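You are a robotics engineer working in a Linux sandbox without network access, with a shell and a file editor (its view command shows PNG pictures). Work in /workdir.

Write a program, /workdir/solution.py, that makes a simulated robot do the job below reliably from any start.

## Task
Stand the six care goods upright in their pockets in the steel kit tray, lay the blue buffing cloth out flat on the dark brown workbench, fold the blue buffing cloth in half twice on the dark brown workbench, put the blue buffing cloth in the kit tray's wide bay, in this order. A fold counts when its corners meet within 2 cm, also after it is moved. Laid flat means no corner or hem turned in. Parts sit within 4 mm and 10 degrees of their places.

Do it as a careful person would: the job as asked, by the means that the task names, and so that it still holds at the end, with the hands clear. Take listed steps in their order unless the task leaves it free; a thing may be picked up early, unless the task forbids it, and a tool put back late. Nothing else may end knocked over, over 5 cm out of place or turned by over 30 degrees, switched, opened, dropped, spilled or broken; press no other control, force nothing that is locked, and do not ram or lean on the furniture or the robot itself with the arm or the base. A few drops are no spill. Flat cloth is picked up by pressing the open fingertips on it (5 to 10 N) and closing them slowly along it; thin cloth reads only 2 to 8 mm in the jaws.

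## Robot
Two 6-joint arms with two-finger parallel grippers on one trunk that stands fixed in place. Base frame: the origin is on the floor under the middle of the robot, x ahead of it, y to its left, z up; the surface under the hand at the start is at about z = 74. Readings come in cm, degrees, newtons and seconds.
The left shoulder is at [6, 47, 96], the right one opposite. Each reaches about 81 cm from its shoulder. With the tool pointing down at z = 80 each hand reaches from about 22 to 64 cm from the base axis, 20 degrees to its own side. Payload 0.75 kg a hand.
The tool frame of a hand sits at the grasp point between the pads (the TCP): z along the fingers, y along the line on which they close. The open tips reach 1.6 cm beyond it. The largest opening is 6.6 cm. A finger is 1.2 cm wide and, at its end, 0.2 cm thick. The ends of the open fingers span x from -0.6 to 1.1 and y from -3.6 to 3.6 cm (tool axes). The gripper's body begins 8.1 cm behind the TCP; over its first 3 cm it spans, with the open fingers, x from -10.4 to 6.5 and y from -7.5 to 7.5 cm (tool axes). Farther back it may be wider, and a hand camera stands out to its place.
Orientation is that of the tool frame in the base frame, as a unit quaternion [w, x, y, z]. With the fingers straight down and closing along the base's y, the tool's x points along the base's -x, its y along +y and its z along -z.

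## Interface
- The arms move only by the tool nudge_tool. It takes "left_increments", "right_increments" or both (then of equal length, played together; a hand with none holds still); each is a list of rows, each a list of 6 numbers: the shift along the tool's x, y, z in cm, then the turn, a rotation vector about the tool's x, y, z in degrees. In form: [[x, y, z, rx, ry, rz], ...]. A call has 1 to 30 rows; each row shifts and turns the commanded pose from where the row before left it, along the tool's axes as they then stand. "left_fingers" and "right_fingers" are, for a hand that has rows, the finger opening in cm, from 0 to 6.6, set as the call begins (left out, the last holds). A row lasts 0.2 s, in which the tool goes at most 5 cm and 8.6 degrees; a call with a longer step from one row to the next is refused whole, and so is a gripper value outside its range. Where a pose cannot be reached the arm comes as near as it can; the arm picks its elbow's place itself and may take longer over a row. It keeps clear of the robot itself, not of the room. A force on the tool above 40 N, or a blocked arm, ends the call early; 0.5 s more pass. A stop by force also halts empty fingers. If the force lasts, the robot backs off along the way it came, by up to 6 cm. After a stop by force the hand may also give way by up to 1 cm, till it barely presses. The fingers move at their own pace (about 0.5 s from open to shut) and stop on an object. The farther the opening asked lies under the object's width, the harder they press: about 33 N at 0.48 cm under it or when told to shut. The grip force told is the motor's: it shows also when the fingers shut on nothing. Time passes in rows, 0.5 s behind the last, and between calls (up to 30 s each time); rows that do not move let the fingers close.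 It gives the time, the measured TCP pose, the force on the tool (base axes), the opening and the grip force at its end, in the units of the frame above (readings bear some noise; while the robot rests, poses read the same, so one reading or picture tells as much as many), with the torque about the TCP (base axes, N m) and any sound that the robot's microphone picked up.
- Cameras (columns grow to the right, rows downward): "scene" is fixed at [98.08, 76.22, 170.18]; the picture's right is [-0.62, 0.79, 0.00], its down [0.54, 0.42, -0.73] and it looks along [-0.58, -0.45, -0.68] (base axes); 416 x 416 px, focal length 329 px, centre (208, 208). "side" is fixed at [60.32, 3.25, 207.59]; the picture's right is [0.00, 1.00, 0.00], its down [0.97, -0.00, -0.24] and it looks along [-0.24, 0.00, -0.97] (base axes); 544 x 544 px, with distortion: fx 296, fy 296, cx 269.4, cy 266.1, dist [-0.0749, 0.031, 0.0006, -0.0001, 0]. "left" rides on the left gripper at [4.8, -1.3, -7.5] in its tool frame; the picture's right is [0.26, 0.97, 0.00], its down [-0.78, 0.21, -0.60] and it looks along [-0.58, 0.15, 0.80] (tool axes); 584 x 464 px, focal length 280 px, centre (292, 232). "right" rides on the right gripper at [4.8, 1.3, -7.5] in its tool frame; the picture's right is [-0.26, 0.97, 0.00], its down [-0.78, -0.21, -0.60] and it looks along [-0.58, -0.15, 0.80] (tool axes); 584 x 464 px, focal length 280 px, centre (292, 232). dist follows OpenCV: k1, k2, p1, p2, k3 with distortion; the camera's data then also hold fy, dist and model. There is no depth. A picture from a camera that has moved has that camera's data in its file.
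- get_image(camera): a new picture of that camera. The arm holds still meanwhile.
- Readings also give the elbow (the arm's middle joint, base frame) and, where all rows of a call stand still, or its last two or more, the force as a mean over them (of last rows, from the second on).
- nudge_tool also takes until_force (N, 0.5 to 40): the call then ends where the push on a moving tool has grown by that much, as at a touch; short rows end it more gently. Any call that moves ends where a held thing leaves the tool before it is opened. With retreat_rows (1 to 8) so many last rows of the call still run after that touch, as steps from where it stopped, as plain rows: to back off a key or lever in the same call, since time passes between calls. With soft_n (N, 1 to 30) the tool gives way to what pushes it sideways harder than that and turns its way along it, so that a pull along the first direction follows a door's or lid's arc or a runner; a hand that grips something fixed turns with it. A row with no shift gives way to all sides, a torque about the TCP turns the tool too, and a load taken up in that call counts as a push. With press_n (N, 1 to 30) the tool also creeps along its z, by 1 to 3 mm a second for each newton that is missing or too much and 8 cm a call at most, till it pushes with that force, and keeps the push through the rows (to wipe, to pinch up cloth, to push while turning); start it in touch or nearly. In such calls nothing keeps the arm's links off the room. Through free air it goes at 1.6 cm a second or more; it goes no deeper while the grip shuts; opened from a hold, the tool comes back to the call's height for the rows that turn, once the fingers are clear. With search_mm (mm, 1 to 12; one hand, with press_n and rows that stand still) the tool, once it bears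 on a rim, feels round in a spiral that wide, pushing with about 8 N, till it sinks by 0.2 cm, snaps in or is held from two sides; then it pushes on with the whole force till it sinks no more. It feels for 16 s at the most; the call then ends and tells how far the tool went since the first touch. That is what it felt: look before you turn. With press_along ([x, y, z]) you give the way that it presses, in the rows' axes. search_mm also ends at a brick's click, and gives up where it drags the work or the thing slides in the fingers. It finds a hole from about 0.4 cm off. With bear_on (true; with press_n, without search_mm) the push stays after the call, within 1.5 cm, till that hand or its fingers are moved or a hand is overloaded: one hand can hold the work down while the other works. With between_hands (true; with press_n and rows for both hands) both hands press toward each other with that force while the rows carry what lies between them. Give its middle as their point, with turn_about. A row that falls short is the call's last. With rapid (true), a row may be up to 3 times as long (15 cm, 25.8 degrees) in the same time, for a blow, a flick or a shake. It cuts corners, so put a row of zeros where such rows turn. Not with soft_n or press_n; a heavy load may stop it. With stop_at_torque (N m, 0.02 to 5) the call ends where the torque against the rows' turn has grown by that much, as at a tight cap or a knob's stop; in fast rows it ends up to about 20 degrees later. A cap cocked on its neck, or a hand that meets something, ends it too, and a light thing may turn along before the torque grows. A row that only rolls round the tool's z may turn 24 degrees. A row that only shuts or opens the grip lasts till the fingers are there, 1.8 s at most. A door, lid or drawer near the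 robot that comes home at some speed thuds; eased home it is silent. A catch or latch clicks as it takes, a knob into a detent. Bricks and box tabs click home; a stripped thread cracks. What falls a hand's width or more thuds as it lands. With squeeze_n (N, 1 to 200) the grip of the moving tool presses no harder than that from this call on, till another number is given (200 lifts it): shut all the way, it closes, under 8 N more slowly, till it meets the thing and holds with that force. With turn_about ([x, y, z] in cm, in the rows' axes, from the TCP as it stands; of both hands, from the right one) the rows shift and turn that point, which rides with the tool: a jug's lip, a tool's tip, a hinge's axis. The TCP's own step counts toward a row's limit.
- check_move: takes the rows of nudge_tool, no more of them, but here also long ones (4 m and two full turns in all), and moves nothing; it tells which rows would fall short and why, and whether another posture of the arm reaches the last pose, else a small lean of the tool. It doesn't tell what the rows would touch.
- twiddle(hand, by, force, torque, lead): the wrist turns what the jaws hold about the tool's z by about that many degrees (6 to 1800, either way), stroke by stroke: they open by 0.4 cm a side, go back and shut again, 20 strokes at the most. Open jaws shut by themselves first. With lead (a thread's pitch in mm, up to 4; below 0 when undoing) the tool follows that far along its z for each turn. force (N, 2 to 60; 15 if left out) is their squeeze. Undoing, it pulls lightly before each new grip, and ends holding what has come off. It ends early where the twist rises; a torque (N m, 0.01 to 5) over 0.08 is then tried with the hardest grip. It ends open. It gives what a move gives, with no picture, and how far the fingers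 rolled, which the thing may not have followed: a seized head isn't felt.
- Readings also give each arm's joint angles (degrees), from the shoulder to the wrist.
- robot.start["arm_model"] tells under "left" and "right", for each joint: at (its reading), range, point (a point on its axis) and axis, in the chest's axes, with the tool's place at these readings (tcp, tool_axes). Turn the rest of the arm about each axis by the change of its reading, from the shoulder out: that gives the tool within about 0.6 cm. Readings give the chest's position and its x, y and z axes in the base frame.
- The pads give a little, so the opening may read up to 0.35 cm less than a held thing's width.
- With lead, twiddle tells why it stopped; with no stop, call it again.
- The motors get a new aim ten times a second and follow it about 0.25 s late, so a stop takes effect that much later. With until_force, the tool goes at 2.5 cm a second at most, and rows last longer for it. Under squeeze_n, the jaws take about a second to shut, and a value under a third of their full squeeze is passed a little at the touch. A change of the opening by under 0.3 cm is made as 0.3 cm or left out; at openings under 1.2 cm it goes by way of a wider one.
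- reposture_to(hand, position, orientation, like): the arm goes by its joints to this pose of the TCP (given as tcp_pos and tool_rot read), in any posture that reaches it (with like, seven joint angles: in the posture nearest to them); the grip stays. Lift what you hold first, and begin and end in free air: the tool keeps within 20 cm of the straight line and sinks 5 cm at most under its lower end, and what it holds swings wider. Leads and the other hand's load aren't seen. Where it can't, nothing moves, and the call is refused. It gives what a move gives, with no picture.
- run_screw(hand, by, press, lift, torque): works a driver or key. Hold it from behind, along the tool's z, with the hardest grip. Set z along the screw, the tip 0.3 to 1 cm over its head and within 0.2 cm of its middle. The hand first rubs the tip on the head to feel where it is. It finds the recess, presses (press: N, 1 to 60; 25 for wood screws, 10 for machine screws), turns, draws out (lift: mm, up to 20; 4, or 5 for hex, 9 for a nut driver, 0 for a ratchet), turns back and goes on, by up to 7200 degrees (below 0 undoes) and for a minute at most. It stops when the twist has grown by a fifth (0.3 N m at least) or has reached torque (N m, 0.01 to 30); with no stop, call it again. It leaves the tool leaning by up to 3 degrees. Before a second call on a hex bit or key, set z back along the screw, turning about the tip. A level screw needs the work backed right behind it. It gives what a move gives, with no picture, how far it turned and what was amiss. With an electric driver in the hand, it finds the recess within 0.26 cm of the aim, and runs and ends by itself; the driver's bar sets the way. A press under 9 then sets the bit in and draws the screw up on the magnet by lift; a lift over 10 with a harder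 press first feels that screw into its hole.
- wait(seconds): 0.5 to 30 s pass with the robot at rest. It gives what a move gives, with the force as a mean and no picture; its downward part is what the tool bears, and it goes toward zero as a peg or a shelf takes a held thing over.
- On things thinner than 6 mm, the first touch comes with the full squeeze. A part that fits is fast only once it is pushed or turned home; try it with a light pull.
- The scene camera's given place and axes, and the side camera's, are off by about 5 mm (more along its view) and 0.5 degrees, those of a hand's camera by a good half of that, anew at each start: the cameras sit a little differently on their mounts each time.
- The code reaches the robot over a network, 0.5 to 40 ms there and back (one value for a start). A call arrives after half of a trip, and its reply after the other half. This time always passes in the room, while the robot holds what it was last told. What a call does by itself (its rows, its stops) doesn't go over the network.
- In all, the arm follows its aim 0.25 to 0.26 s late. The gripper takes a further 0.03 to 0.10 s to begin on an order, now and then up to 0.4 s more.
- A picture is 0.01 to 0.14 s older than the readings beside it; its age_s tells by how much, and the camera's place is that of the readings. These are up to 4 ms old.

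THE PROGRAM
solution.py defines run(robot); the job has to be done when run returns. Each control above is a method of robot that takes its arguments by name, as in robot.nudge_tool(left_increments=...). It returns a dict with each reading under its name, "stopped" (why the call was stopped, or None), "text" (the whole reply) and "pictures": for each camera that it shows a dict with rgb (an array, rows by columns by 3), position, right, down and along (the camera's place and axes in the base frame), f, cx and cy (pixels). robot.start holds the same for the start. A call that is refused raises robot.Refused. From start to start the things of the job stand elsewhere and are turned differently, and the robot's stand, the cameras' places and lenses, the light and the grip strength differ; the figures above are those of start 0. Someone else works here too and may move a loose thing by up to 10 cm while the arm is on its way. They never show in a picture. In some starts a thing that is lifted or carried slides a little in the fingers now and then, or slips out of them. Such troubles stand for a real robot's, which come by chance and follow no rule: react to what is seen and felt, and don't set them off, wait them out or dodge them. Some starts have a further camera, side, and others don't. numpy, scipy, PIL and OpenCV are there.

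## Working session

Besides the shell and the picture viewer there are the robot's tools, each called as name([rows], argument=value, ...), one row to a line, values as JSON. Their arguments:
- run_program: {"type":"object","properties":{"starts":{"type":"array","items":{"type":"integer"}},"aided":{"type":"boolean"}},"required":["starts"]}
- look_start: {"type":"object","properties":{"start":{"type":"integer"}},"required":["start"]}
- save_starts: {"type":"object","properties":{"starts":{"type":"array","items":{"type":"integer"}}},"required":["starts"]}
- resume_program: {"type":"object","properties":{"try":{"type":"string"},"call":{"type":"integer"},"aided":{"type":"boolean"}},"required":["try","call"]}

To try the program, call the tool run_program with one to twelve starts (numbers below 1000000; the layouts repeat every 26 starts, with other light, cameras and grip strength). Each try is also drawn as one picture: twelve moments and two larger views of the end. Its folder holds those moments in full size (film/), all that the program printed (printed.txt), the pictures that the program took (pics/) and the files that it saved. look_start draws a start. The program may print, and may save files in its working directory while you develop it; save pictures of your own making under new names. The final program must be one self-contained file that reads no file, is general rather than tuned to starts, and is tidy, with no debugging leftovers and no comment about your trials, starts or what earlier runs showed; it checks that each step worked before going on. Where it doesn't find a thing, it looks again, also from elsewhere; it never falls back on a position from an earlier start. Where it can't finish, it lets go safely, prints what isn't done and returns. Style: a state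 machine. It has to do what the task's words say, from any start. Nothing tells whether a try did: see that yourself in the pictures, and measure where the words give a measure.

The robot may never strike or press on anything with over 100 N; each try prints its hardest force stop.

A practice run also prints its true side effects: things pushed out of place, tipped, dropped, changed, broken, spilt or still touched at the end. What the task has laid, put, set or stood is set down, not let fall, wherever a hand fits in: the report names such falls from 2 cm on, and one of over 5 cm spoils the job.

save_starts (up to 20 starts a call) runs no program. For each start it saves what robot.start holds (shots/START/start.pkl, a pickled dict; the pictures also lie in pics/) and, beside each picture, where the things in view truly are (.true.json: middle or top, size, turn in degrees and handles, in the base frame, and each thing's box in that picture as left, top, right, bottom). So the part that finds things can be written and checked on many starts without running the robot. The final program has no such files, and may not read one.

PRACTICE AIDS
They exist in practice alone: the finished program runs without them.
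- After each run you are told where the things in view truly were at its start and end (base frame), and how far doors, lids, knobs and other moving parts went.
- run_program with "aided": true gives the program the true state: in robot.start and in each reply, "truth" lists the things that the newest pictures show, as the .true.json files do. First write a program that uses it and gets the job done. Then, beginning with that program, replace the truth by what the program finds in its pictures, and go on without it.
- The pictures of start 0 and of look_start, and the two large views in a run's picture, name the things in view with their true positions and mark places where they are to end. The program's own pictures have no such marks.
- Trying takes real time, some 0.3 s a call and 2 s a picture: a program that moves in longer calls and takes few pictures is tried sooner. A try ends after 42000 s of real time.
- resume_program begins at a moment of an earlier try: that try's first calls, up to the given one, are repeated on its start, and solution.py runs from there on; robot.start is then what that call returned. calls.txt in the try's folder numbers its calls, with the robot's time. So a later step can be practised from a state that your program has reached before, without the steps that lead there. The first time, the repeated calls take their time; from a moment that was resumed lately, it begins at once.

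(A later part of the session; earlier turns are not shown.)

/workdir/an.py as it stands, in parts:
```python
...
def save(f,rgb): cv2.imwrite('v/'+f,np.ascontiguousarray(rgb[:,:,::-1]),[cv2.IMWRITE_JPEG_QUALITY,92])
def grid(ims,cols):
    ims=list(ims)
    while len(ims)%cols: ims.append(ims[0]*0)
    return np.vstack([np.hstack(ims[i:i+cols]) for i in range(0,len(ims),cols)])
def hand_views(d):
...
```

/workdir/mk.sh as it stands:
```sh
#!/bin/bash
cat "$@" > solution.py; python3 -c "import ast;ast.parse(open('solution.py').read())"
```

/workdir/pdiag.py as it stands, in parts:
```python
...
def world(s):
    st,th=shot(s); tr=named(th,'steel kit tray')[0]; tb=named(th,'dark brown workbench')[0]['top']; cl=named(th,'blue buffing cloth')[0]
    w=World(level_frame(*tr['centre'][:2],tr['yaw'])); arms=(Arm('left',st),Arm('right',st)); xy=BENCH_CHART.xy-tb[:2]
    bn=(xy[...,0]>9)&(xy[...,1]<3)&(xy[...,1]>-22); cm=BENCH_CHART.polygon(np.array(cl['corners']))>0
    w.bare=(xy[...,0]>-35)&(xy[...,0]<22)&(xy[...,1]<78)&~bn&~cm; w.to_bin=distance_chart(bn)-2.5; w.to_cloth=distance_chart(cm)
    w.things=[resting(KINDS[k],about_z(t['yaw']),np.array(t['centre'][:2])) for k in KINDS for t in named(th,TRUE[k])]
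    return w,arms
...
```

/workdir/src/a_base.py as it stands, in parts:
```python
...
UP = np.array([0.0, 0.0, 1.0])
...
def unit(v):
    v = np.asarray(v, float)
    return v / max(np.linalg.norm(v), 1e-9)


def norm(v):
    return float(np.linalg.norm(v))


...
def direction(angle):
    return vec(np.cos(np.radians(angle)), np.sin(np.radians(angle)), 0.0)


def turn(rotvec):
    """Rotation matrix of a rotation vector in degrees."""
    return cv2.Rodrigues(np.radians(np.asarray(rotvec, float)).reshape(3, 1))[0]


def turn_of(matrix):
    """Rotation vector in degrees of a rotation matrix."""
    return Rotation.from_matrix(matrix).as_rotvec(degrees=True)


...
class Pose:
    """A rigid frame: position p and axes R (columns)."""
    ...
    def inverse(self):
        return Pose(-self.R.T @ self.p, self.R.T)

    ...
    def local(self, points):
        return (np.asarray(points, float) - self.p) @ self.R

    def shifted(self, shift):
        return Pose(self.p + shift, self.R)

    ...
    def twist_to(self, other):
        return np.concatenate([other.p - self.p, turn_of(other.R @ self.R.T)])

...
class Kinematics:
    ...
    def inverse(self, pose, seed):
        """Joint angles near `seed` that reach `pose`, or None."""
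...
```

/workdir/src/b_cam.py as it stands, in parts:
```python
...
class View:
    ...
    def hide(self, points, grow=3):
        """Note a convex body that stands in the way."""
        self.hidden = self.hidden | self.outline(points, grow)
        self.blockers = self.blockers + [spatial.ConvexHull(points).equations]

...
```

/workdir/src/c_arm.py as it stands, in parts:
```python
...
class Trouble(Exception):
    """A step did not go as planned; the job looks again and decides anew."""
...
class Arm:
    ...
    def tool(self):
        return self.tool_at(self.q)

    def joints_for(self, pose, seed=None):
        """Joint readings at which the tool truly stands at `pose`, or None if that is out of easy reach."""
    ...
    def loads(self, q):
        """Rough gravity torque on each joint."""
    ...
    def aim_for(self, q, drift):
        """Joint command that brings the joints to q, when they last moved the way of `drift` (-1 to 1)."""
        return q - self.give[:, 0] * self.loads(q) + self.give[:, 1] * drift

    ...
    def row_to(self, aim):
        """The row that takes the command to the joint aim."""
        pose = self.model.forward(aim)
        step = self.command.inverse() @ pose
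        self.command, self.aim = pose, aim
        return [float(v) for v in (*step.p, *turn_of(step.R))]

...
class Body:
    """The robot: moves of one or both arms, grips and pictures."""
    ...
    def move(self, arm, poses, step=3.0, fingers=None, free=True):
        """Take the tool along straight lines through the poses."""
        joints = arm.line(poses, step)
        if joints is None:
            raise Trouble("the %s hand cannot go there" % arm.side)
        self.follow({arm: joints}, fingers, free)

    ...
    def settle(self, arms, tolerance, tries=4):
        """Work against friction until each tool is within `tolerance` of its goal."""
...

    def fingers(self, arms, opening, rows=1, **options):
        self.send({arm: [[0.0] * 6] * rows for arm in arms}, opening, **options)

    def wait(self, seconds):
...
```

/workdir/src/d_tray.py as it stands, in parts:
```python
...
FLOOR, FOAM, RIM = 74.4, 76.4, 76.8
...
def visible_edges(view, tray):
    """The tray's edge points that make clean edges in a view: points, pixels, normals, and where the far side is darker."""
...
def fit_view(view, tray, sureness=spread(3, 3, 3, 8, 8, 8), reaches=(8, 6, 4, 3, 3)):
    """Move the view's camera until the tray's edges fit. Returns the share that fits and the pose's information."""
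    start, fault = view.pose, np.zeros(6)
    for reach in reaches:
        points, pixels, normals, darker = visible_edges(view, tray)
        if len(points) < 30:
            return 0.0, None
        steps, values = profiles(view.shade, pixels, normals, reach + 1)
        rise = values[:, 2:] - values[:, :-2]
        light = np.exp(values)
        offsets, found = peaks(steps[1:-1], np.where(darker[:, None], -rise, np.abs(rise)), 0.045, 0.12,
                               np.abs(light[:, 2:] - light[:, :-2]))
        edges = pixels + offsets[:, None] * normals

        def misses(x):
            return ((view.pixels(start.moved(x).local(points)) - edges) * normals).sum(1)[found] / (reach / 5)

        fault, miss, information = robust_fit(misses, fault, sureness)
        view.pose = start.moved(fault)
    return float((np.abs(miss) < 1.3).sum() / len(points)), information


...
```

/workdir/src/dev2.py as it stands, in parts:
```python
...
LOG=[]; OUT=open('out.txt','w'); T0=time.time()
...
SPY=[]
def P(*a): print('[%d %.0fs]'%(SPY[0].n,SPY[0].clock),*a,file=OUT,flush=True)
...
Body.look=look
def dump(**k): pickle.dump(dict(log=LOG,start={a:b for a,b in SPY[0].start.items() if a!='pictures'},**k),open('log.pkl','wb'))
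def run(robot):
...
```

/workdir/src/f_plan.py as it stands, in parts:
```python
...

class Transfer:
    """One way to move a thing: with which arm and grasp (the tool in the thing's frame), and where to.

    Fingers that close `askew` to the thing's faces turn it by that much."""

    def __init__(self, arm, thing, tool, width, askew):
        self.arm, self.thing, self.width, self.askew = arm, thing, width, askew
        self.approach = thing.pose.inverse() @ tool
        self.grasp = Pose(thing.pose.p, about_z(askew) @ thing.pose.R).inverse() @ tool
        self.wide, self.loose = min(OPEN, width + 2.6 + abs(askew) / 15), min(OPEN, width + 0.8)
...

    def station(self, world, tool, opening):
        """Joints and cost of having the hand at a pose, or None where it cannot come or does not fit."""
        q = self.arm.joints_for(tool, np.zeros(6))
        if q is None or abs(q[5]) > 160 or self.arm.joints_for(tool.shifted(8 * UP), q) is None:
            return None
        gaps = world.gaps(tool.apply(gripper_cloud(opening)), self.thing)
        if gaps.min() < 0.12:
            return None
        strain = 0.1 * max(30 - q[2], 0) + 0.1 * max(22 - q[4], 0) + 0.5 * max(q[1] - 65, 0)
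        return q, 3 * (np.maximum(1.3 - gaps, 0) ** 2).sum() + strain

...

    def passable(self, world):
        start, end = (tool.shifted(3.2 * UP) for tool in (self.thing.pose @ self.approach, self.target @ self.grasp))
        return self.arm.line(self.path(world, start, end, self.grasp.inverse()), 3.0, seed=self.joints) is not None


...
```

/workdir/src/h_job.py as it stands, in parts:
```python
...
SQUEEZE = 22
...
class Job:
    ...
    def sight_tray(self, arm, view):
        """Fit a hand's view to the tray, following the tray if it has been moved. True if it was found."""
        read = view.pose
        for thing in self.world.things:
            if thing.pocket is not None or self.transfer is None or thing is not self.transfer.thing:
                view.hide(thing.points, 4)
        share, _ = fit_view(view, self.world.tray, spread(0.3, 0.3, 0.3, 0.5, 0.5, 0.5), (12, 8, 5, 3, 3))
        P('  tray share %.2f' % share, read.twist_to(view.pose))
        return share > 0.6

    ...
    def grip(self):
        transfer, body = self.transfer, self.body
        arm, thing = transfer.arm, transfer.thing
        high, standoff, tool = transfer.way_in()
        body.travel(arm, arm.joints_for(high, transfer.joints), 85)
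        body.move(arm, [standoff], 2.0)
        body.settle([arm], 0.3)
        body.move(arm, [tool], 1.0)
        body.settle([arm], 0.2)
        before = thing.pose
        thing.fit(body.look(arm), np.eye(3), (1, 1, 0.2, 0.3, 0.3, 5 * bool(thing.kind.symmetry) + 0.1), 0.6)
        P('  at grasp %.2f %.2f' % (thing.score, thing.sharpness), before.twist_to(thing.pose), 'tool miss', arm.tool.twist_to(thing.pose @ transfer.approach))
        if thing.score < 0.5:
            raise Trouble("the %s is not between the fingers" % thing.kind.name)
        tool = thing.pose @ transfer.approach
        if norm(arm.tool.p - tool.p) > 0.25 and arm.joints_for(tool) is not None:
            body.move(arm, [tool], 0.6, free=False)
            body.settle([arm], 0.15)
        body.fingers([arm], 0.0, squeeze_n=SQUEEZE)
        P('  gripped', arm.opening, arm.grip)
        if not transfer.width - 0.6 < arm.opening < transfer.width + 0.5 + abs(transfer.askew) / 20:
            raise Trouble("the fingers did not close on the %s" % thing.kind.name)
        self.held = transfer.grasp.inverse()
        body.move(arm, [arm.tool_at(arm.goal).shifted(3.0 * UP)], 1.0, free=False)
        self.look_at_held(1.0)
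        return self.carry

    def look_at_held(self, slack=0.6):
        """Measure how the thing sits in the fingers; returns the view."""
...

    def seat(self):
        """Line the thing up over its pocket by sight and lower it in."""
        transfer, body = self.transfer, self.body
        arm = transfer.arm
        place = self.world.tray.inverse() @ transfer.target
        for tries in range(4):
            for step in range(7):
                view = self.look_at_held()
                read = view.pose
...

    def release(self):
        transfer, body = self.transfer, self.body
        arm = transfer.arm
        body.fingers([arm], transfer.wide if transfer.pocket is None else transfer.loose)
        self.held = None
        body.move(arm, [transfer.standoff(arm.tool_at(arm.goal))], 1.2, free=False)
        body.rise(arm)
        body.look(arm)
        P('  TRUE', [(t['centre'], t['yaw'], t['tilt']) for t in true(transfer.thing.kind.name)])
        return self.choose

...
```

```bash
cd /workdir && cat runs/010_start7/out.txt | cut -c1-170 | head -150
```

```text
[26 54s] brush None 0.9 [45.59  5.24 76.5 ] 121 True
[26 54s] block None 0.95 [53.34 10.53 76.3 ] 162 True
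[26 54s] jar None 0.86 [65.98 22.87 76.  ] -2 True
[26 54s] bar None 0.96 [59.15 30.99 77.1 ] 57 True
[26 54s] bar None 0.96 [58.61 36.56 77.1 ] 30 True
[26 54s] bottle None 0.9 [58.01 21.76 78.4 ] 6 True
[38 90s] PLAN bar left lean 0 askew 0 width 2.2 pocket 4 [58.61 36.56 77.1 ] -> [36.52 35.74 74.4 ] cost 0.4
[40 94s]   close look 0.96 [-0.18 -0.07  0.03  0.03  0.07  1.13] [0.96]
[44 97s]   at grasp 0.97 1.00 [-0.06  0.03  0.    0.11  0.14  1.22] tool miss [0.06 0.15 0.1  0.27 0.09 1.11]
[45 99s]   gripped 2.11 19.8
[47 100s]   held 0.99 1.00 [ 0.09  0.02 -0.31 -0.07  0.37 -0.18] 2.11
[49 104s]   held 0.98 0.98 [-0.01  0.    0.04 -0.06  0.03  0.03] 2.11
[49 104s]   tray share 0.96 [-0.11  0.13 -0.07 -0.18 -0.2   0.29]
[49 104s]   miss [-0.01  0.15 -3.44 -0.25  0.11 -0.59]
[55 108s]   held 0.98 0.96 [ 0.02 -0.03 -0.03  0.16 -0.08  0.07] 2.11
[55 108s]   tray share 0.96 [-0.06  0.13 -0.06 -0.2  -0.12  0.31]
[55 108s]   miss [ 0.16 -0.02 -2.52  0.1  -0.17 -0.2 ]
[61 112s]   held 0.98 1.00 [-0.    0.04  0.05 -0.23  0.45 -0.17] 2.11
[61 112s]   tray share 0.98 [-0.08  0.12 -0.06 -0.24 -0.26  0.3 ]
[61 112s]   miss [ 0.04  0.17 -2.39 -0.11 -0.58 -0.04]
[67 116s]   held 0.98 0.98 [-0.    0.   -0.    0.02 -0.03  0.05] 2.11
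[67 116s]   tray share 0.97 [-0.09  0.13 -0.09 -0.21 -0.26  0.35]
[67 116s]   miss [ 0.04  0.23 -2.4   0.46 -0.19 -0.2 ]
[73 119s]   held 0.98 1.00 [ 0.01 -0.03 -0.05  0.07 -0.33  0.02] 2.11
[73 119s]   tray share 0.96 [-0.09  0.1  -0.08 -0.11 -0.18  0.35]
[73 119s]   miss [ 0.05  0.1  -2.62  0.21  0.27  0.06]
[79 123s]   held 0.98 0.96 [ 0.   -0.01 -0.01  0.01 -0.1   0.04] 2.11
[79 123s]   tray share 0.97 [-0.11  0.13 -0.08 -0.2  -0.24  0.35]
[79 123s]   miss [-0.07 -0.   -2.5  -0.17  0.31  0.35]
[85 127s]   held 0.98 0.96 [-0.01  0.    0.01  0.1  -0.03 -0.  ] 2.11
[85 127s]   tray share 0.97 [-0.07  0.12 -0.06 -0.15 -0.22  0.31]
[85 127s]   miss [ 0.01 -0.11 -2.56 -0.11 -0.27 -0.1 ]
[91 133s]   DOWN [-1.02 -0.1  -1.17 -0.78  0.55  0.73] [-0.3 -4.8 13.5]
[92 134s]   HOME [-1.21 -0.23 -0.39 -0.86  0.8   0.58] [-2.1 -6.3 17. ]
[93 134s]   held 0.82 0.71 [ 0.64 -0.08 -0.75  0.4   6.69 -0.38] 2.16
[97 137s]   TRUE [([58.8, 30.7, 77.1], 55.0, 0), ([36.2, 32.2, 76.7], -92.0, 114)]
[97 137s] PLAN bar left lean 0 askew 0 width 2.2 pocket 3 [59.15 30.99 77.1 ] -> [36.6  39.56 74.4 ] cost 0.5
[99 140s]   close look 0.98 [-0.14  0.02  0.02  0.02  0.05 -1.34] [0.98]
[103 143s]   at grasp 0.98 1.00 [-0.06  0.03 -0.04  0.14  0.14  0.54] tool miss [ 0.06 -0.02  0.01  0.08  0.19  0.62]
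[104 145s]   gripped 2.11 19.2
[106 146s]   held 0.99 1.00 [-0.24 -0.   -0.52  0.16 -0.3  -0.09] 2.11
[108 150s]   held 0.98 1.00 [-0.02  0.02  0.06 -0.26  0.22 -0.34] 2.11
[108 150s]   tray share 0.94 [-0.18 -0.12 -0.04 -0.07 -0.27  0.25]
[108 150s]   miss [-0.18  0.09 -6.3  -0.32 -0.2  -0.38]
[114 155s]   held 0.93 0.98 [ 0.06 -0.04 -0.1  -0.07 -0.35  0.04] 2.11
[114 155s]   tray share 0.91 [-0.17 -0.07 -0.08 -0.28 -0.3   0.26]
[114 155s]   miss [ 0.13  0.1  -2.62 -0.01  0.65 -0.38]
[120 158s]   held 0.94 0.96 [-0.02  0.01 -0.02 -0.06 -0.36 -0.07] 2.11
[120 158s]   tray share 0.92 [-0.21 -0.09 -0.07 -0.25 -0.39  0.36]
[120 158s]   miss [ 0.03 -0.24 -2.57 -0.46  0.03 -0.3 ]
[126 162s]   held 0.93 0.98 [ 0.    0.04  0.09 -0.18  0.99 -0.06] 2.11
[126 162s]   tray share 0.93 [-0.16 -0.07 -0.09 -0.24 -0.23  0.35]
[126 162s]   miss [ 0.01  0.13 -2.38  0.   -0.96  0.15]
[132 166s]   held 0.93 0.98 [ 0.02 -0.06 -0.13  0.09 -1.06  0.05] 2.11
[132 166s]   tray share 0.93 [-0.14 -0.08 -0.06 -0.1  -0.23  0.26]
[132 166s]   miss [ 0.08  0.06 -2.66 -0.    0.98 -0.06]
[138 170s]   held 0.94 0.96 [-0.01  0.01  0.03  0.01  0.26 -0.13] 2.11
[138 170s]   tray share 0.89 [-0.17 -0.1  -0.08 -0.2  -0.32  0.2 ]
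[138 170s]   miss [ 0.05 -0.04 -2.5  -0.31 -0.36 -0.43]
[139 172s]   DOWN [-0.04  0.18 -0.48  0.42 -0.09  0.24] [0.7 0.7 0.5]
[140 173s]   HOME [-0.03  0.12 -0.16  0.26 -0.08  0.24] [-5.6  1.8 20.5]
[141 173s]   held 0.85 0.94 [-0.01  0.08  0.1  -0.23  1.37 -0.13] 2.11
[145 177s]   TRUE [([36.5, 39.5, 77.5], -2.0, 0), ([35.9, 32.0, 76.7], -92.0, 113)]
[145 177s] PLAN bottle left lean 0 askew 0 width 3.2 pocket 5 [58.01 21.76 78.4 ] -> [25.81 37.88 74.4 ] cost 0.3
[147 180s]   close look 0.89 [-0.13 -0.05  0.05  0.03  0.14  0.88] [0.89]
[153 185s]   at grasp 0.94 0.99 [-0.03  0.03 -0.14  0.18  0.16  0.  ] tool miss [ 0.01 -0.03 -0.05 -0.04  0.11  0.31]
[154 187s]   gripped 2.97 18.7
[156 188s]   held 0.95 0.96 [-0.18  0.   -0.51  0.15  0.1  -0.1 ] 2.97
[158 194s]   held 0.88 0.94 [-0.03 -0.    0.03  0.05 -0.14 -0.13] 2.97
[158 194s]   tray share 0.98 [-0.29 -0.24 -0.16  0.07 -0.31  0.21]
[158 194s]   miss [-0.31  0.21 -3.41 -0.63  0.11 -0.01]
[164 198s]   held 0.89 0.90 [ 0.    0.   -0.01  0.03  0.01 -0.06] 2.97
[164 198s]   tray share 1.00 [-0.12 -0.21 -0.14 -0.11 -0.15  0.34]
[164 198s]   miss [ 0.03  0.19 -2.44  0.8   0.17 -0.3 ]
[170 202s]   held 0.88 0.96 [-0.   -0.    0.   -0.04 -0.   -0.08] 2.97
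[170 202s]   tray share 0.98 [-0.29 -0.25 -0.14  0.03 -0.32  0.28]
[170 202s]   miss [-0.04  0.07 -2.55 -0.33 -0.22 -0.07]
[176 206s]   held 0.89 0.93 [ 0.01  0.   -0.01 -0.01  0.03 -0.04] 2.97
[176 206s]   tray share 0.98 [-0.29 -0.2  -0.14  0.   -0.28  0.2 ]
[176 206s]   miss [ 0.2   0.22 -2.49  0.43 -0.19 -0.5 ]
[182 210s]   held 0.88 0.95 [-0.   -0.    0.    0.03 -0.01 -0.07] 2.97
[182 210s]   tray share 0.98 [-0.3  -0.21 -0.17 -0.15 -0.34  0.3 ]
[182 210s]   miss [-0.06 -0.03 -2.46 -0.05  0.26  0.02]
[183 212s]   DOWN [ 0.05  0.15 -0.52  0.38 -0.09  0.16] [ 0.1 -1.   0.6]
[184 213s]   HOME [0.04 0.13 0.04 0.06 0.08 0.29] [-2.7  3.  25.2]
[185 213s]   held 0.83 0.88 [-0.   -0.01 -0.04 -0.04 -0.13 -0.09] 2.99
[189 217s]   TRUE [([25.7, 38.0, 78.8], -13.0, 0)]
[189 217s] PLAN brush left lean 0 askew 0 width 1.6 pocket 0 [45.59  5.24 76.5 ] -> [45.11 37.46 74.4 ] cost 4.9
[191 220s]   close look 0.93 [-0.11  0.01 -0.02  0.04 -0.04 -0.07] [0.93]
[199 227s]   at grasp 0.89 0.90 [ 0.07 -0.02 -0.2   0.89  0.34  0.21] tool miss [ 0.15 -0.15 -0.2   1.04  0.45  0.1 ]
[202 230s]   gripped 1.52 19.1
[204 231s]   held 0.81 0.98 [ 0.06  0.   -0.04  0.52  0.51 -0.13] 1.52
[206 237s]   held 0.84 1.00 [-0.03  0.05  0.04 -0.51 -0.32  0.14] 1.52
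[206 237s]   tray share 0.93 [-0.12 -0.14 -0.05  0.08 -0.38  0.18]
[206 237s]   miss [-0.4   0.07 -3.39 -0.44  0.27 -0.04]
[212 240s]   held 0.85 0.99 [ 0.01  0.01 -0.01 -0.22  0.17 -0.1 ] 1.52
[212 240s]   tray share 0.88 [-0.22 -0.14 -0.03  0.2  -0.56  0.23]
[212 240s]   miss [ 0.02  0.   -3.48 -0.5  -0.02 -0.2 ]
[218 244s]   held 0.84 0.99 [ 0.    0.    0.    0.04 -0.01 -0.07] 1.52
[218 244s]   tray share 0.92 [-0.14 -0.07 -0.05 -0.28 -0.46  0.13]
[218 244s]   miss [-0.13  0.02 -2.56 -0.05  0.64  0.01]
[224 248s]   held 0.85 0.99 [ 0.01 -0.01  0.01  0.01  0.11 -0.05] 1.52
[224 248s]   tray share 0.92 [-0.11 -0.1  -0.01 -0.   -0.42  0.14]
[224 248s]   miss [-0.03  0.12 -2.38  0.26 -0.3  -0.04]
[230 252s]   held 0.85 0.98 [-0.01  0.01 -0.   -0.14 -0.13 -0.14] 1.52
[230 252s]   tray share 0.86 [-0.15 -0.15 -0.02  0.13 -0.56  0.24]
[230 252s]   miss [-0.   -0.13 -2.71 -0.42  0.08 -0.45]
[236 256s]   held 0.84 0.99 [ 0.   -0.01 -0.   -0.05  0.02  0.53] 1.52
[236 256s]   tray share 0.85 [-0.15 -0.07 -0.05 -0.23 -0.49  0.08]
[236 256s]   miss [-0.06 -0.06 -2.68 -0.34  0.51  0.57]
[242 260s]   held 0.85 0.99 [ 0.01  0.   -0.01 -0.03  0.12 -0.28] 1.52
[242 260s]   tray share 0.90 [-0.17 -0.09 -0.04 -0.28 -0.56  0.13]
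[242 260s]   miss [ 0.08  0.2  -2.28  0.15 -0.27 -0.41]
[248 265s]   DOWN [-0.17  0.1  -0.44  0.3   0.23 -0.23] [2.3 0.2 0.9]
[249 266s]   HOME [-0.17  0.06  0.16  0.06  0.15 -0.22] [-1.7  1.2  6.9]
[250 266s]   held 0.88 0.85 [-0.23  0.22  0.09 -2.28 -1.43  0.42] 1.52
[254 270s]   TRUE [([44.9, 37.3, 76.9], 89.0, 0)]
[254 270s] PLAN block left lean 10 askew 0 width 5.0 pocket 1 [53.34 10.53 76.3 ] -> [40.88 37.55 74.4 ] cost 8.1
[256 273s]   close look 0.97 [ 0.    0.    0.03  0.09 -0.01  0.31] [0.97]
[266 281s]   at grasp 0.99 1.00 [ 0.01 -0.04 -0.09  0.4   0.25 -0.18] tool miss [ 0.08  0.01 -0.12  0.67  0.16 -0.15]
[267 282s]   gripped 4.91 19.7
[269 283s]   held 0.99 1.00 [ 0.14 -0.03  0.21  0.59  1.15 -0.07] 4.91
[271 288s]   held 0.98 0.99 [-0.03 -0.01  0.05  0.11  0.01 -0.01] 4.91
[271 288s]   tray share 0.00 [0. 0. 0. 0. 0. 0.]
[271 288s] TROUBLE seat the tray is not where it was seen
[273 288s] real 250.1880805492401
```

```bash
cd /workdir; cat runs/010_start0/out.txt | cut -c1-170 | tail -42; sed -n 84,95p runs/010_start7/calls.txt | cut -c1-400
```

```text
[57 106s]   held 0.95 0.85 [-0.11 -0.16 -0.3   1.6  -4.47 -2.09] 2.83
[59 108s]   held 0.97 0.95 [-0.14  0.06  0.08 -0.06 -1.23  0.32] 2.75
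[59 108s]   tray share 0.99 [ 0.37  0.01 -0.01 -0.18 -0.08 -0.29]
[59 108s]   miss [-0.11 -0.23 -3.16  1.78  5.72 -1.32]
[65 112s]   held 0.97 1.00 [ 0.03 -0.   -0.01  0.09  0.52  0.17] 2.75
[65 112s]   tray share 0.95 [ 0.36  0.04  0.   -0.15 -0.03 -0.32]
[65 112s]   miss [ 0.18  0.13 -2.47  0.34 -0.46  0.11]
[71 116s]   held 0.97 0.97 [ 0.01 -0.01 -0.    0.11  0.14 -0.19] 2.75
[71 116s]   tray share 0.94 [ 0.37  0.04 -0.05 -0.29 -0.02 -0.3 ]
[71 116s]   miss [ 0.11 -0.07 -2.48 -0.07 -0.39 -0.91]
[76 119s]   held 0.97 0.98 [-0.01  0.01  0.   -0.06 -0.2   0.12] 2.75
[76 119s]   tray share 0.96 [ 0.39  0.02 -0.01 -0.21 -0.08 -0.3 ]
[76 119s]   miss [ 0.02 -0.05 -2.54 -0.38  0.07  0.46]
[77 120s]   DOWN [ 0.11 -0.13 -1.83 -0.63 -0.11  0.16] [-5.3  3.1 24.1]
[78 120s]   held 0.95 0.87 [-0.01 -0.11 -0.16  1.05 -1.18 -1.01] 2.83
[80 122s]   held 0.95 0.85 [-0.03  0.04  0.   -0.22 -0.36 -0.34] 2.83
[80 122s]   tray share 0.96 [ 0.35 -0.   -0.01 -0.15 -0.11 -0.32]
[80 122s]   miss [-0.01  0.07 -3.02  0.98  1.55 -1.57]
[86 126s]   held 0.95 0.84 [ 0.01  0.03  0.01  0.03  0.52 -0.57] 2.83
[86 126s]   tray share 0.92 [ 0.35  0.04  0.   -0.25 -0.1  -0.26]
[86 126s]   miss [ 0.08  0.18 -2.34  0.36 -0.49 -0.79]
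[92 129s]   held 0.95 0.81 [-0.   -0.04 -0.01  0.33 -0.22 -0.33] 2.83
[92 129s]   tray share 0.95 [ 0.39  0.03 -0.03 -0.18  0.01 -0.27]
[92 129s]   miss [ 0.02 -0.01 -2.44  0.42  0.31 -0.29]
[93 131s]   DOWN [ 0.11 -0.13 -1.84 -0.3   0.01 -0.39] [-6.9  2.4 25.1]
[94 131s]   held 0.94 0.78 [-0.04  0.01 -0.09 -0.27 -0.93 -0.35] 2.85
[96 133s]   held 0.95 0.86 [-0.01  0.03  0.    0.12 -0.13  0.33] 2.83
[96 133s]   tray share 0.96 [ 0.35  0.02 -0.01 -0.2  -0.06 -0.29]
[96 133s]   miss [-0.13 -0.13 -2.97 -0.03  1.25  0.11]
[102 136s]   held 0.95 0.88 [ 0.02 -0.02 -0.01  0.2   0.25  0.11] 2.83
[102 136s]   tray share 0.96 [ 0.34  0.03  0.01 -0.23 -0.18 -0.31]
[102 136s]   miss [ 0.1   0.09 -2.54  0.26 -0.41 -0.05]
[108 140s]   held 0.96 0.91 [-0.    0.02  0.01 -0.15  0.04  0.06] 2.81
[108 140s]   tray share 0.93 [ 0.37  0.01 -0.03 -0.19 -0.06 -0.26]
[108 140s]   miss [ 0.17  0.15 -2.41  0.16 -0.1  -0.01]
[114 144s]   held 0.95 0.86 [-0.01 -0.02 -0.    0.11 -0.2   0.03] 2.81
[114 144s]   tray share 0.96 [ 0.34  0.03 -0.04 -0.21 -0.11 -0.25]
[114 144s]   miss [-0.04  0.05 -2.54 -0.08  0.29  0.02]
[115 146s]   DOWN [ 0.08  0.05 -1.88 -0.1  -0.12 -0.46] [-8.   2.3 24.4]
[116 146s]   held 0.95 0.85 [-0.05 -0.01 -0.05 -0.04 -1.05  0.19] 2.83
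[117 147s] TROUBLE seat the block does not go into its pocket
[119 147s] real 136.6395423412323
84 127.0 s nudge_tool
85 127.0 s get_image
86 127.8 s nudge_tool
87 128.5 s nudge_tool
88 129.2 s nudge_tool
89 129.9 s nudge_tool
90 130.7 s nudge_tool
91 132.6 s nudge_tool
92 133.7 s nudge_tool
93 133.7 s get_image
94 135.0 s nudge_tool
95 136.3 s nudge_tool
```

```bash
cd /workdir && cat > t.py <<'E'
from an import *
L,V=hand_views('010_start7'); L0,V0=hand_views('010_start0')
print([v.n for v in V]); print([v.n for v in V0])
g=lambda V,n:[v for v in V if v.n==n][0].rgb
save('a.jpg',grid([g(V,85),g(V,93),g(V,242),g(V,271),V0[-5].rgb,V0[-3].rgb],3))
E
python3 t.py
```

```text
[7, 9, 12, 14, 16, 18, 20, 22, 24, 26, 29, 31, 33, 35, 37, 40, 44, 47, 49, 55, 61, 67, 73, 79, 85, 93, 97, 99, 103, 106, 108, 114, 120, 126, 132, 138, 141, 145, 147, 153, 156, 158, 164, 170, 176, 182, 185, 189, 191, 199, 204, 206, 212, 218, 224, 230, 236, 242, 250, 254, 256, 266, 269, 271, 272, 273]
[7, 9, 12, 14, 16, 18, 20, 22, 24, 26, 29, 31, 33, 35, 37, 40, 44, 47, 49, 55, 57, 59, 65, 71, 76, 78, 80, 86, 92, 94, 96, 102, 108, 114, 116, 118, 119]
```

View /workdir/v/a.jpg

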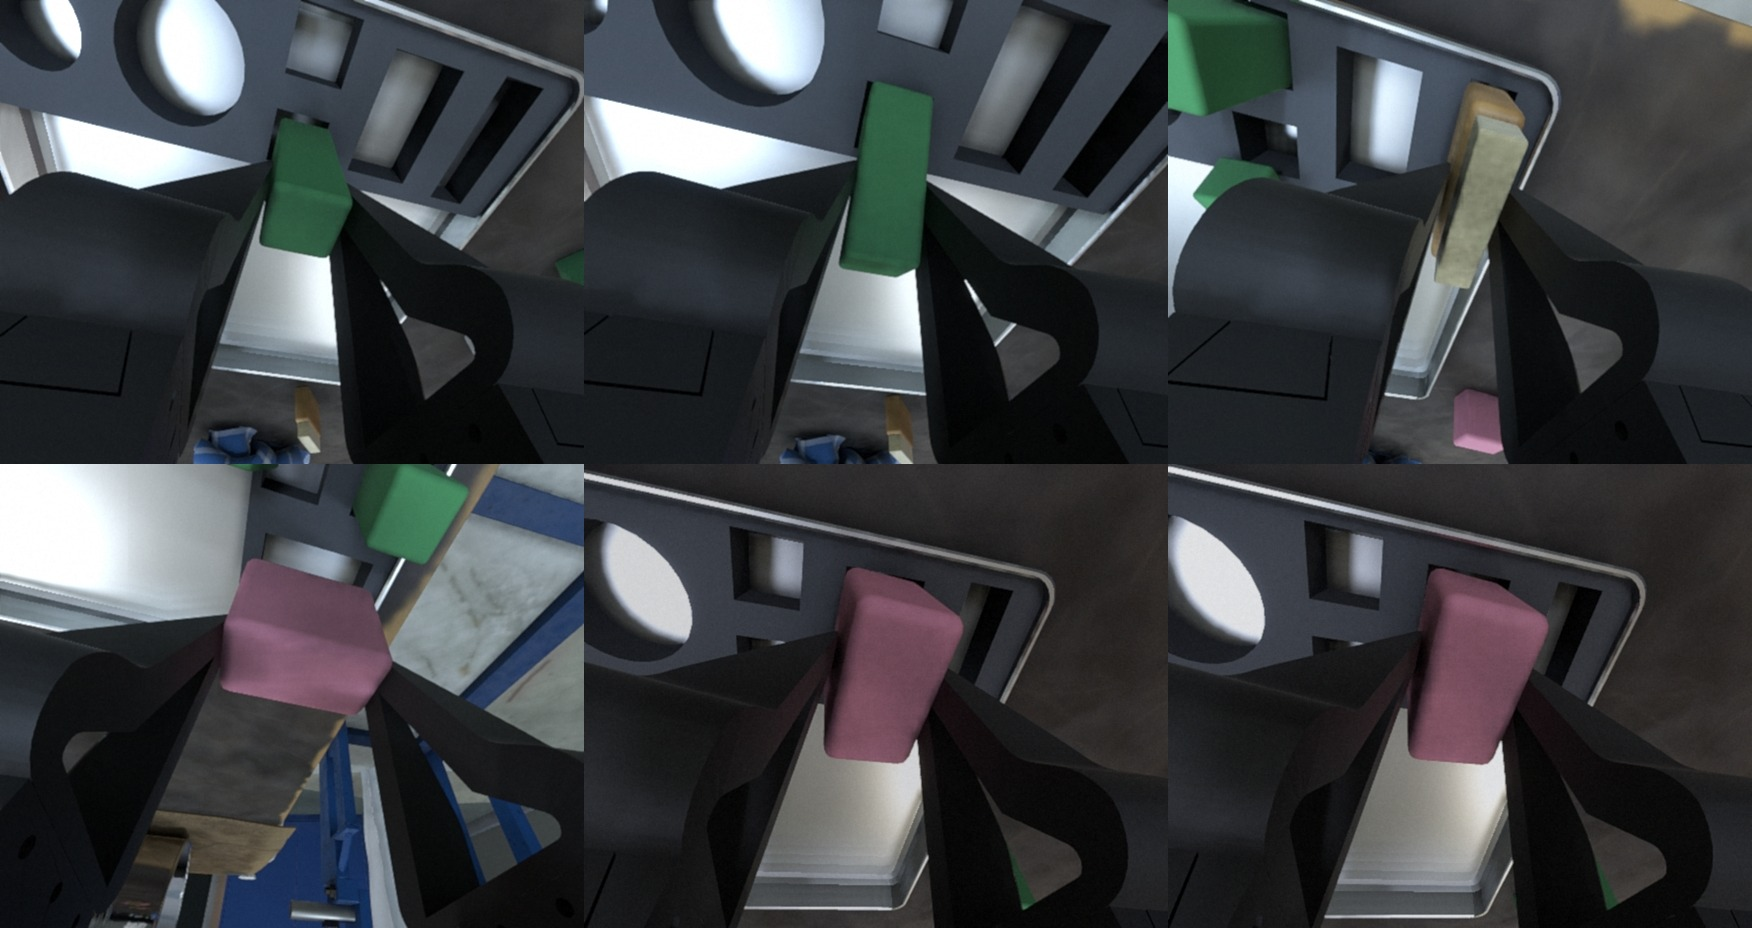

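```bash
cd /workdir
python3 - <<'E'
s=open('src/f_plan.py').read()
s=s.replace('''class Transfer:
''','''def entry_poses(kind, way, steepness):
    """Poses that take a thing into its pocket, relative to its seat: tilted, it dips the corner that lies
    toward heading `way` in, leans it against the walls there, and rights itself along them."""
    toward = np.sign(direction(way).round(3)) if kind.symmetry else direction(way)
    corner = toward * kind.size / 2
    slope = steepness * toward * np.minimum((0.6 if kind.symmetry else 0.8) / kind.size, 0.27)
    dip = 0.6 * steepness
    poses = []
    for tilt, inward, depth in ((1, -0.25, -0.7), (1, -0.25, dip), (1, 0.35, dip), (0, 0.35, 1.0), (0, 0, 1.6)):
        R = turn(tilt * np.degrees(np.arctan(norm(slope))) * np.cross(UP, unit(slope)))
        poses.append(Pose(corner - R @ corner + inward * toward + (FOAM - FLOOR - depth) * UP, R))
    return poses


class Transfer:
''')
s=s.replace('''    def passable(self, world):''','''    def entries(self, world, held):
        """The ways into the pocket that the hand has room for, the best first."""
        kind, found = self.thing.kind, []
        for way, steepness in itertools.product(range(45, 405, 90 if kind.symmetry else 45), (1.0, 0.7, 0.4)):
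            poses = entry_poses(kind, way, steepness)
            stations = [self.station(world, self.target @ pose @ held.inverse(), self.width, 0) for pose in poses[:4]]
            if all(stations):
                found.append((max(cost for _, cost in stations) + 12 * (1 - steepness), poses))
        return [poses for _, poses in sorted(found, key=lambda entry: entry[0])]

    def passable(self, world):''')
s=s.replace('''    def station(self, world, tool, opening):''','''    def station(self, world, tool, opening, headroom=8):''').replace("tool.shifted(8 * UP), q)","tool.shifted(headroom * UP), q)")
open('src/f_plan.py','w').write(s)

s=open('src/d_tray.py').read()
s=s.replace("if len(points) < 30:","if len(points) < 10:")
open('src/d_tray.py','w').write(s)

s=open('src/c_arm.py').read()
s=s.replace('''    def fingers(self, arms, opening, rows=1, **options):
        self.send({arm: [[0.0] * 6] * rows for arm in arms}, opening, **options)
''','''    def fingers(self, arms, opening, **options):
        """Open or shut the fingers, with the joints eased so that the jolt does not move them on."""
        rows = {}
        for arm in arms:
            arm.drift = np.zeros(6)
            rows[arm] = [arm.row_to(arm.aim_for(arm.goal, arm.drift)), [0.0] * 6]
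        self.send(rows, opening, **options)
''')
open('src/c_arm.py','w').write(s)

s=open('src/h_job.py').read()
a=s.index('    def seat(self):'); b=s.index('    def release(self):')
s=s[:a]+'''    def sight_seat(self, seat):
        """Look at the held thing and the tray; returns where the thing's seat is by this view."""
        view = self.look_at_held()
        read = view.pose
        view.pose = self.transfer.target @ seat.inverse() @ read
        if not self.sight_tray(self.transfer.arm, view):
            return seat
        return read @ view.pose.inverse() @ self.transfer.target

    def seat(self):
        """Line the thing up over its pocket by sight and ease it in, a corner first."""
        transfer, body = self.transfer, self.body
        arm, seat = transfer.arm, transfer.target
        tool_for = lambda pose: seat @ pose @ self.held.inverse()
        height = lambda: seat.local((arm.tool @ self.held).p)[2]
        seat = self.sight_seat(seat)
        for tries in range(5):
            entries = transfer.entries(self.world, self.held)
            if not entries:
                break
            above, *inward, upright, deep = entries[tries // 2 % len(entries)]
            body.move(arm, [tool_for(above.shifted(0.8 * UP)), tool_for(above)], 0.8)
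            seat = self.sight_seat(seat)
            P('  ABOVE', len(entries), turn_of(above.R), (seat.inverse() @ arm.tool @ self.held).twist_to(above))
            body.move(arm, [tool_for(inward[0])], 0.3, free=False)
            P('  DIP', (seat.inverse() @ arm.tool @ self.held).twist_to(inward[0]), arm.force)
            body.move(arm, [tool_for(inward[1])], 0.3, free=False)
            P('  WALL', (seat.inverse() @ arm.tool @ self.held).twist_to(inward[1]), arm.force)
            body.move(arm, [tool_for(upright)], 0.4, free=False)
            seat = self.sight_seat(seat)
            P('  UPRIGHT', (seat.inverse() @ arm.tool @ self.held).twist_to(upright), arm.force)
            if height() < 1.55:
                body.move(arm, [tool_for(deep), tool_for(Pose(-0.15 * UP, np.eye(3)))], 0.4, free=False)
                P('  HOME', (seat.inverse() @ arm.tool @ self.held).p, arm.force)
                if height() < 0.6:
                    transfer.thing.pose, transfer.thing.pocket = transfer.target, transfer.pocket
                    return self.release
            body.move(arm, [tool_for(Pose(2.8 * UP, np.eye(3)))], 0.6, free=False)
            seat = self.sight_seat(seat)
        raise Trouble("the %s does not go into its pocket" % transfer.thing.kind.name)

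'''+s[b:]
s=s.replace("""        read = view.pose
        for thing in self.world.things:
            if thing.pocket is not None or self.transfer is None or thing is not self.transfer.thing:
                view.hide(thing.points, 4)
""","""        read = view.pose
        for thing in self.world.things:
            if thing.pocket is not None:
                view.hide(thing.points, 4)
""")
s=s.replace("""        P('  tray share %.2f' % share, read.twist_to(view.pose))""","""        P('  tray share %.2f' % share, len(visible_edges(view, self.world.tray)[0]), read.twist_to(view.pose))""")
s=s.replace("""        body.move(arm, [standoff], 2.0)
        body.settle([arm], 0.3)
        body.move(arm, [tool], 1.0)
        body.settle([arm], 0.2)
""","""        body.move(arm, [standoff], 2.0)
        body.settle([arm], 0.4)
        body.move(arm, [tool], 1.0)
""").replace("""        if norm(arm.tool.p - tool.p) > 0.25 and arm.joints_for(tool) is not None:
            body.move(arm, [tool], 0.6, free=False)
            body.settle([arm], 0.15)
        body.fingers([arm], 0.0, squeeze_n=SQUEEZE)
        P('  gripped', arm.opening, arm.grip)
""","""        if norm(arm.tool.p - tool.p) > 0.3 and arm.joints_for(tool) is not None:
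            body.move(arm, [tool], 0.6, free=False)
            body.settle([arm], 0.3)
        body.fingers([arm], 0.0, squeeze_n=SQUEEZE)
        P('  gripped', arm.opening, arm.grip, arm.tool.twist_to(tool))
""")
open('src/h_job.py','w').write(s)

s=open('src/dev2.py').read()
s=s.replace("def dump(**k): pickle.dump(dict(log=LOG,","""STOPS=[]
_send=Body.send
def send(self,rows,fingers=None,**o):
    b={a:a.q.copy() for a in rows}; _send(self,rows,fingers,**o)
    for a in rows: STOPS.append(dict(n=SPY[0].n,side=a.side,before=b[a],q=a.q.copy(),goal=a.goal.copy(),aim=a.aim.copy(),drift=a.drift.copy(),loads=a.loads(a.q),give=a.give.copy(),rows=len(rows[a]),force=a.force.copy()))
Body.send=send
def dump(**k): pickle.dump(dict(log=LOG,stops=STOPS,""")
open('src/dev2.py','w').write(s)
E
./mk.sh src/[a-h]_*.py src/dev2.py
```

```text
(no output)
```

run_program(starts=[7,0,22,1], aided=true)

```text
start 7: the program ran to its end; ended at 279 s after 196 calls; force stops 0; side effects: ck sponge is still touched; picture: runs/011_start7/film.png
truly, at the start (base frame, cm): steel kit tray middle [35.0, 27.9, 75.4], turned -92.0 degrees; polish bottle middle [57.7, 21.4, 78.4], turned -4.0 degrees; wax jar middle [65.7, 22.5, 76.0], turned -96.0 degrees; buffing bar middle [58.8, 30.7, 77.1], turned 55.0 degrees; buffing bar middle [58.3, 36.2, 77.1], turned 122.0 degrees; scouring block middle [53.2, 10.3, 76.3], turned 162.0 degrees; hand brush middle [45.3, 5.1, 76.5], turned 120.0 degrees; blue buffing cloth middle [41.9, -12.7, 76.6], its own corners [[42.3, -18.6, 74.1], [52.3, -20.7, 74.1], [43.9, -18.9, 76.9], [34.3, -8.2, 74.1]], 18% lying open; dark brown workbench top [55.0, -35.5, 74.0], turned -90.0 degrees; kit tray's wide bay top [34.9, 24.4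, 74.4], turned -92.0 degrees
truly, at the end (base frame, cm): steel kit tray middle [35.4, 28.9, 75.4], turned -91.0 degrees; polish bottle middle [26.0, 38.8, 78.8], turned -9.0 degrees; wax jar middle [65.7, 22.5, 76.0], turned -96.0 degrees; buffing bar middle [36.9, 40.4, 77.5], turned 0.0 degrees; buffing bar middle [36.8, 36.5, 77.5], turned 89.0 degrees; scouring block middle [40.7, 37.2, 79.4], turned 89.0 degrees; hand brush middle [45.4, 38.4, 76.9], turned 87.0 degrees; blue buffing cloth middle [41.9, -12.7, 76.6], its own corners [[42.3, -18.6, 74.1], [52.3, -20.7, 74.1], [43.9, -18.9, 76.9], [34.3, -8.2, 74.1]], 18% lying open; dark brown workbench top [55.0, -35.5, 74.0], turned -90.0 degrees; kit tray's wide bay top [35.4, 25.4, 74.4], turned -91.0 degrees; polishing cloth middle [54.3, -73.2, 74.1], its own corners [[45.4, -66.0, 74.2], [47.1, -81.6, 74.1], [62.8, -80.2, 74.1], [61.1, -64.6, 74.1]], 100% lying open

start 0: the program ran to its end; ended at 358 s after 265 calls; force stops 1, the hardest at 46 N; side effects: ck jar is still touched; picture: runs/011_start0/film.png
truly, at the start (base frame, cm): steel kit tray middle [37.7, 28.3, 75.4], turned -89.0 degrees; polish bottle middle [71.0, 24.2, 78.4], turned 74.0 degrees; wax jar middle [64.0, 8.4, 76.0], turned -42.0 degrees; buffing bar middle [55.3, 13.3, 77.1], turned 36.0 degrees; buffing bar middle [54.8, 23.4, 77.1], turned -102.0 degrees; scouring block middle [55.6, 37.2, 76.3], turned 131.0 degrees; hand brush middle [70.7, 30.9, 76.5], turned 80.0 degrees; blue buffing cloth middle [49.4, -6.0, 76.5], its own corners [[50.0, -12.0, 74.1], [58.5, -14.7, 74.1], [51.9, -13.3, 77.6], [42.6, 1.6, 74.1]], 17% lying open; dark brown workbench top [60.0, -30.5, 74.0],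 turned -90.0 degrees; kit tray's wide bay top [37.8, 24.8, 74.4], turned -89.0 degrees
truly, at the end (base frame, cm): steel kit tray middle [37.6, 28.4, 75.4], turned -87.0 degrees; polish bottle middle [27.6, 37.5, 78.8], turned 74.0 degrees; wax jar middle [33.3, 37.7, 77.6], turned -5.0 degrees; buffing bar middle [38.1, 40.0, 77.5], turned 3.0 degrees; buffing bar middle [38.3, 36.1, 77.5], turned -87.0 degrees; scouring block middle [42.6, 38.3, 76.7], turned 93.0 degrees; hand brush middle [46.7, 38.6, 76.9], turned 93.0 degrees; blue buffing cloth middle [49.4, -6.0, 76.5], its own corners [[50.0, -12.0, 74.1], [58.5, -14.7, 74.1], [51.9, -13.3, 77.6], [42.6, 1.6, 74.1]], 17% lying open; dark brown workbench top [60.0, -30.5, 74.0], turned -90.0 degrees; kit tray's wide bay top [37.9, 24.9, 74.4], turned -87.0 degrees

start 22: the program ran to its end; ended at 175 s after 100 calls; force stops 0; side effects: none; picture: runs/011_start22/film.png
truly, at the start (base frame, cm): steel kit tray middle [32.8, 28.1, 75.4], turned -94.0 degrees; polish bottle middle [67.9, 9.9, 78.4], turned -31.0 degrees; wax jar middle [48.7, 7.5, 76.0], turned 82.0 degrees; buffing bar middle [54.1, 34.4, 77.1], turned -131.0 degrees; buffing bar middle [65.9, 29.1, 77.1], turned 166.0 degrees; scouring block middle [66.4, -3.2, 76.3], turned 176.0 degrees; hand brush middle [48.1, -1.2, 76.5], turned 160.0 degrees; blue buffing cloth middle [36.6, -18.8, 76.4], its own corners [[40.2, -24.5, 74.2], [49.0, -21.9, 74.1], [39.5, -25.2, 78.1], [26.1, -17.7, 74.1]], 18% lying open; dark brown workbench top [55.0, -35.5, 74.0], turned -90.0 degrees; kit tray's wide bay top [32.5, 24.6, 74.4], turned -94.0 degrees
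truly, at the end (base frame, cm): steel kit tray middle [32.4, 27.8, 75.4], turned -93.0 degrees; polish bottle middle [67.9, 9.9, 78.4], turned -31.0 degrees; wax jar middle [48.7, 7.5, 76.0], turned 82.0 degrees; buffing bar middle [34.2, 39.2, 77.5], turned -93.0 degrees; buffing bar middle [65.9, 29.1, 77.1], turned 166.0 degrees; scouring block middle [66.4, -3.2, 76.3], turned 176.0 degrees; hand brush middle [48.1, -1.2, 76.5], turned 160.0 degrees; blue buffing cloth middle [36.6, -18.8, 76.4], its own corners [[40.2, -24.5, 74.2], [49.0, -21.9, 74.1], [39.5, -25.2, 78.1], [26.1, -17.7, 74.1]], 18% lying open; dark brown workbench top [55.0, -35.5, 74.0], turned -90.0 degrees; kit tray's wide bay top [32.3, 24.3, 74.4], turned -93.0 degrees; sleeve nut middle [83.9, -2.4, 82.7], turned -90.0 degrees; sleeve nut middle [84.0, -2.4, 93.5], turned -90.0 degrees; sleeve nut middle [83.9, 19.0, 82.7], turned -90.0 degrees; washer middle [84.9, -2.4, 83.0], turned -90.0 degrees; sleeve nut middle [83.9, 19.0, 93.5], turned -90.0 degrees; washer middle [84.9, -2.4, 93.0], turned -90.0 degrees

start 1: the program ran to its end; ended at 321 s after 231 calls; force stops 0; side effects: none; picture: runs/011_start1/film.png
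truly, at the start (base frame, cm): steel kit tray middle [37.1, 32.0, 75.4], turned -91.0 degrees; polish bottle middle [59.5, 35.2, 78.4], turned -171.0 degrees; wax jar middle [62.9, 8.6, 76.0], turned -174.0 degrees; buffing bar middle [72.6, 32.4, 77.1], turned -46.0 degrees; buffing bar middle [60.2, 19.6, 77.1], turned 83.0 degrees; scouring block middle [75.7, 38.5, 76.3], turned 22.0 degrees; hand brush middle [60.2, 27.6, 76.5], turned -128.0 degrees; blue buffing cloth middle [47.2, -7.3, 76.7], its own corners [[48.4, -13.6, 74.2], [57.3, -13.3, 74.1], [50.3, -12.5, 79.3], [38.9, 1.7, 74.1]], 17% lying open; dark brown workbench top [60.0, -30.5, 74.0], turned -90.0 degrees; kit tray's wide bay top [37.0, 28.5, 74.4], turned -91.0 degrees
truly, at the end (base frame, cm): steel kit tray middle [36.9, 32.3, 75.4], turned -91.0 degrees; polish bottle middle [27.4, 42.1, 78.8], turned -172.0 degrees; wax jar middle [32.9, 42.0, 76.4], turned -129.0 degrees; buffing bar middle [38.3, 43.9, 77.5], turned -91.0 degrees; buffing bar middle [38.1, 40.0, 77.5], turned 89.0 degrees; scouring block middle [42.5, 41.9, 76.7], turned 89.0 degrees; hand brush middle [46.8, 41.7, 76.9], turned -91.0 degrees; blue buffing cloth middle [47.2, -7.3, 76.7], its own corners [[48.4, -13.6, 74.2], [57.3, -13.3, 74.1], [50.3, -12.5, 79.3], [38.9, 1.7, 74.1]], 17% lying open; dark brown workbench top [60.0, -30.5, 74.0], turned -90.0 degrees; kit tray's wide bay top [36.8, 28.8, 74.4], turned -91.0 degrees
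```

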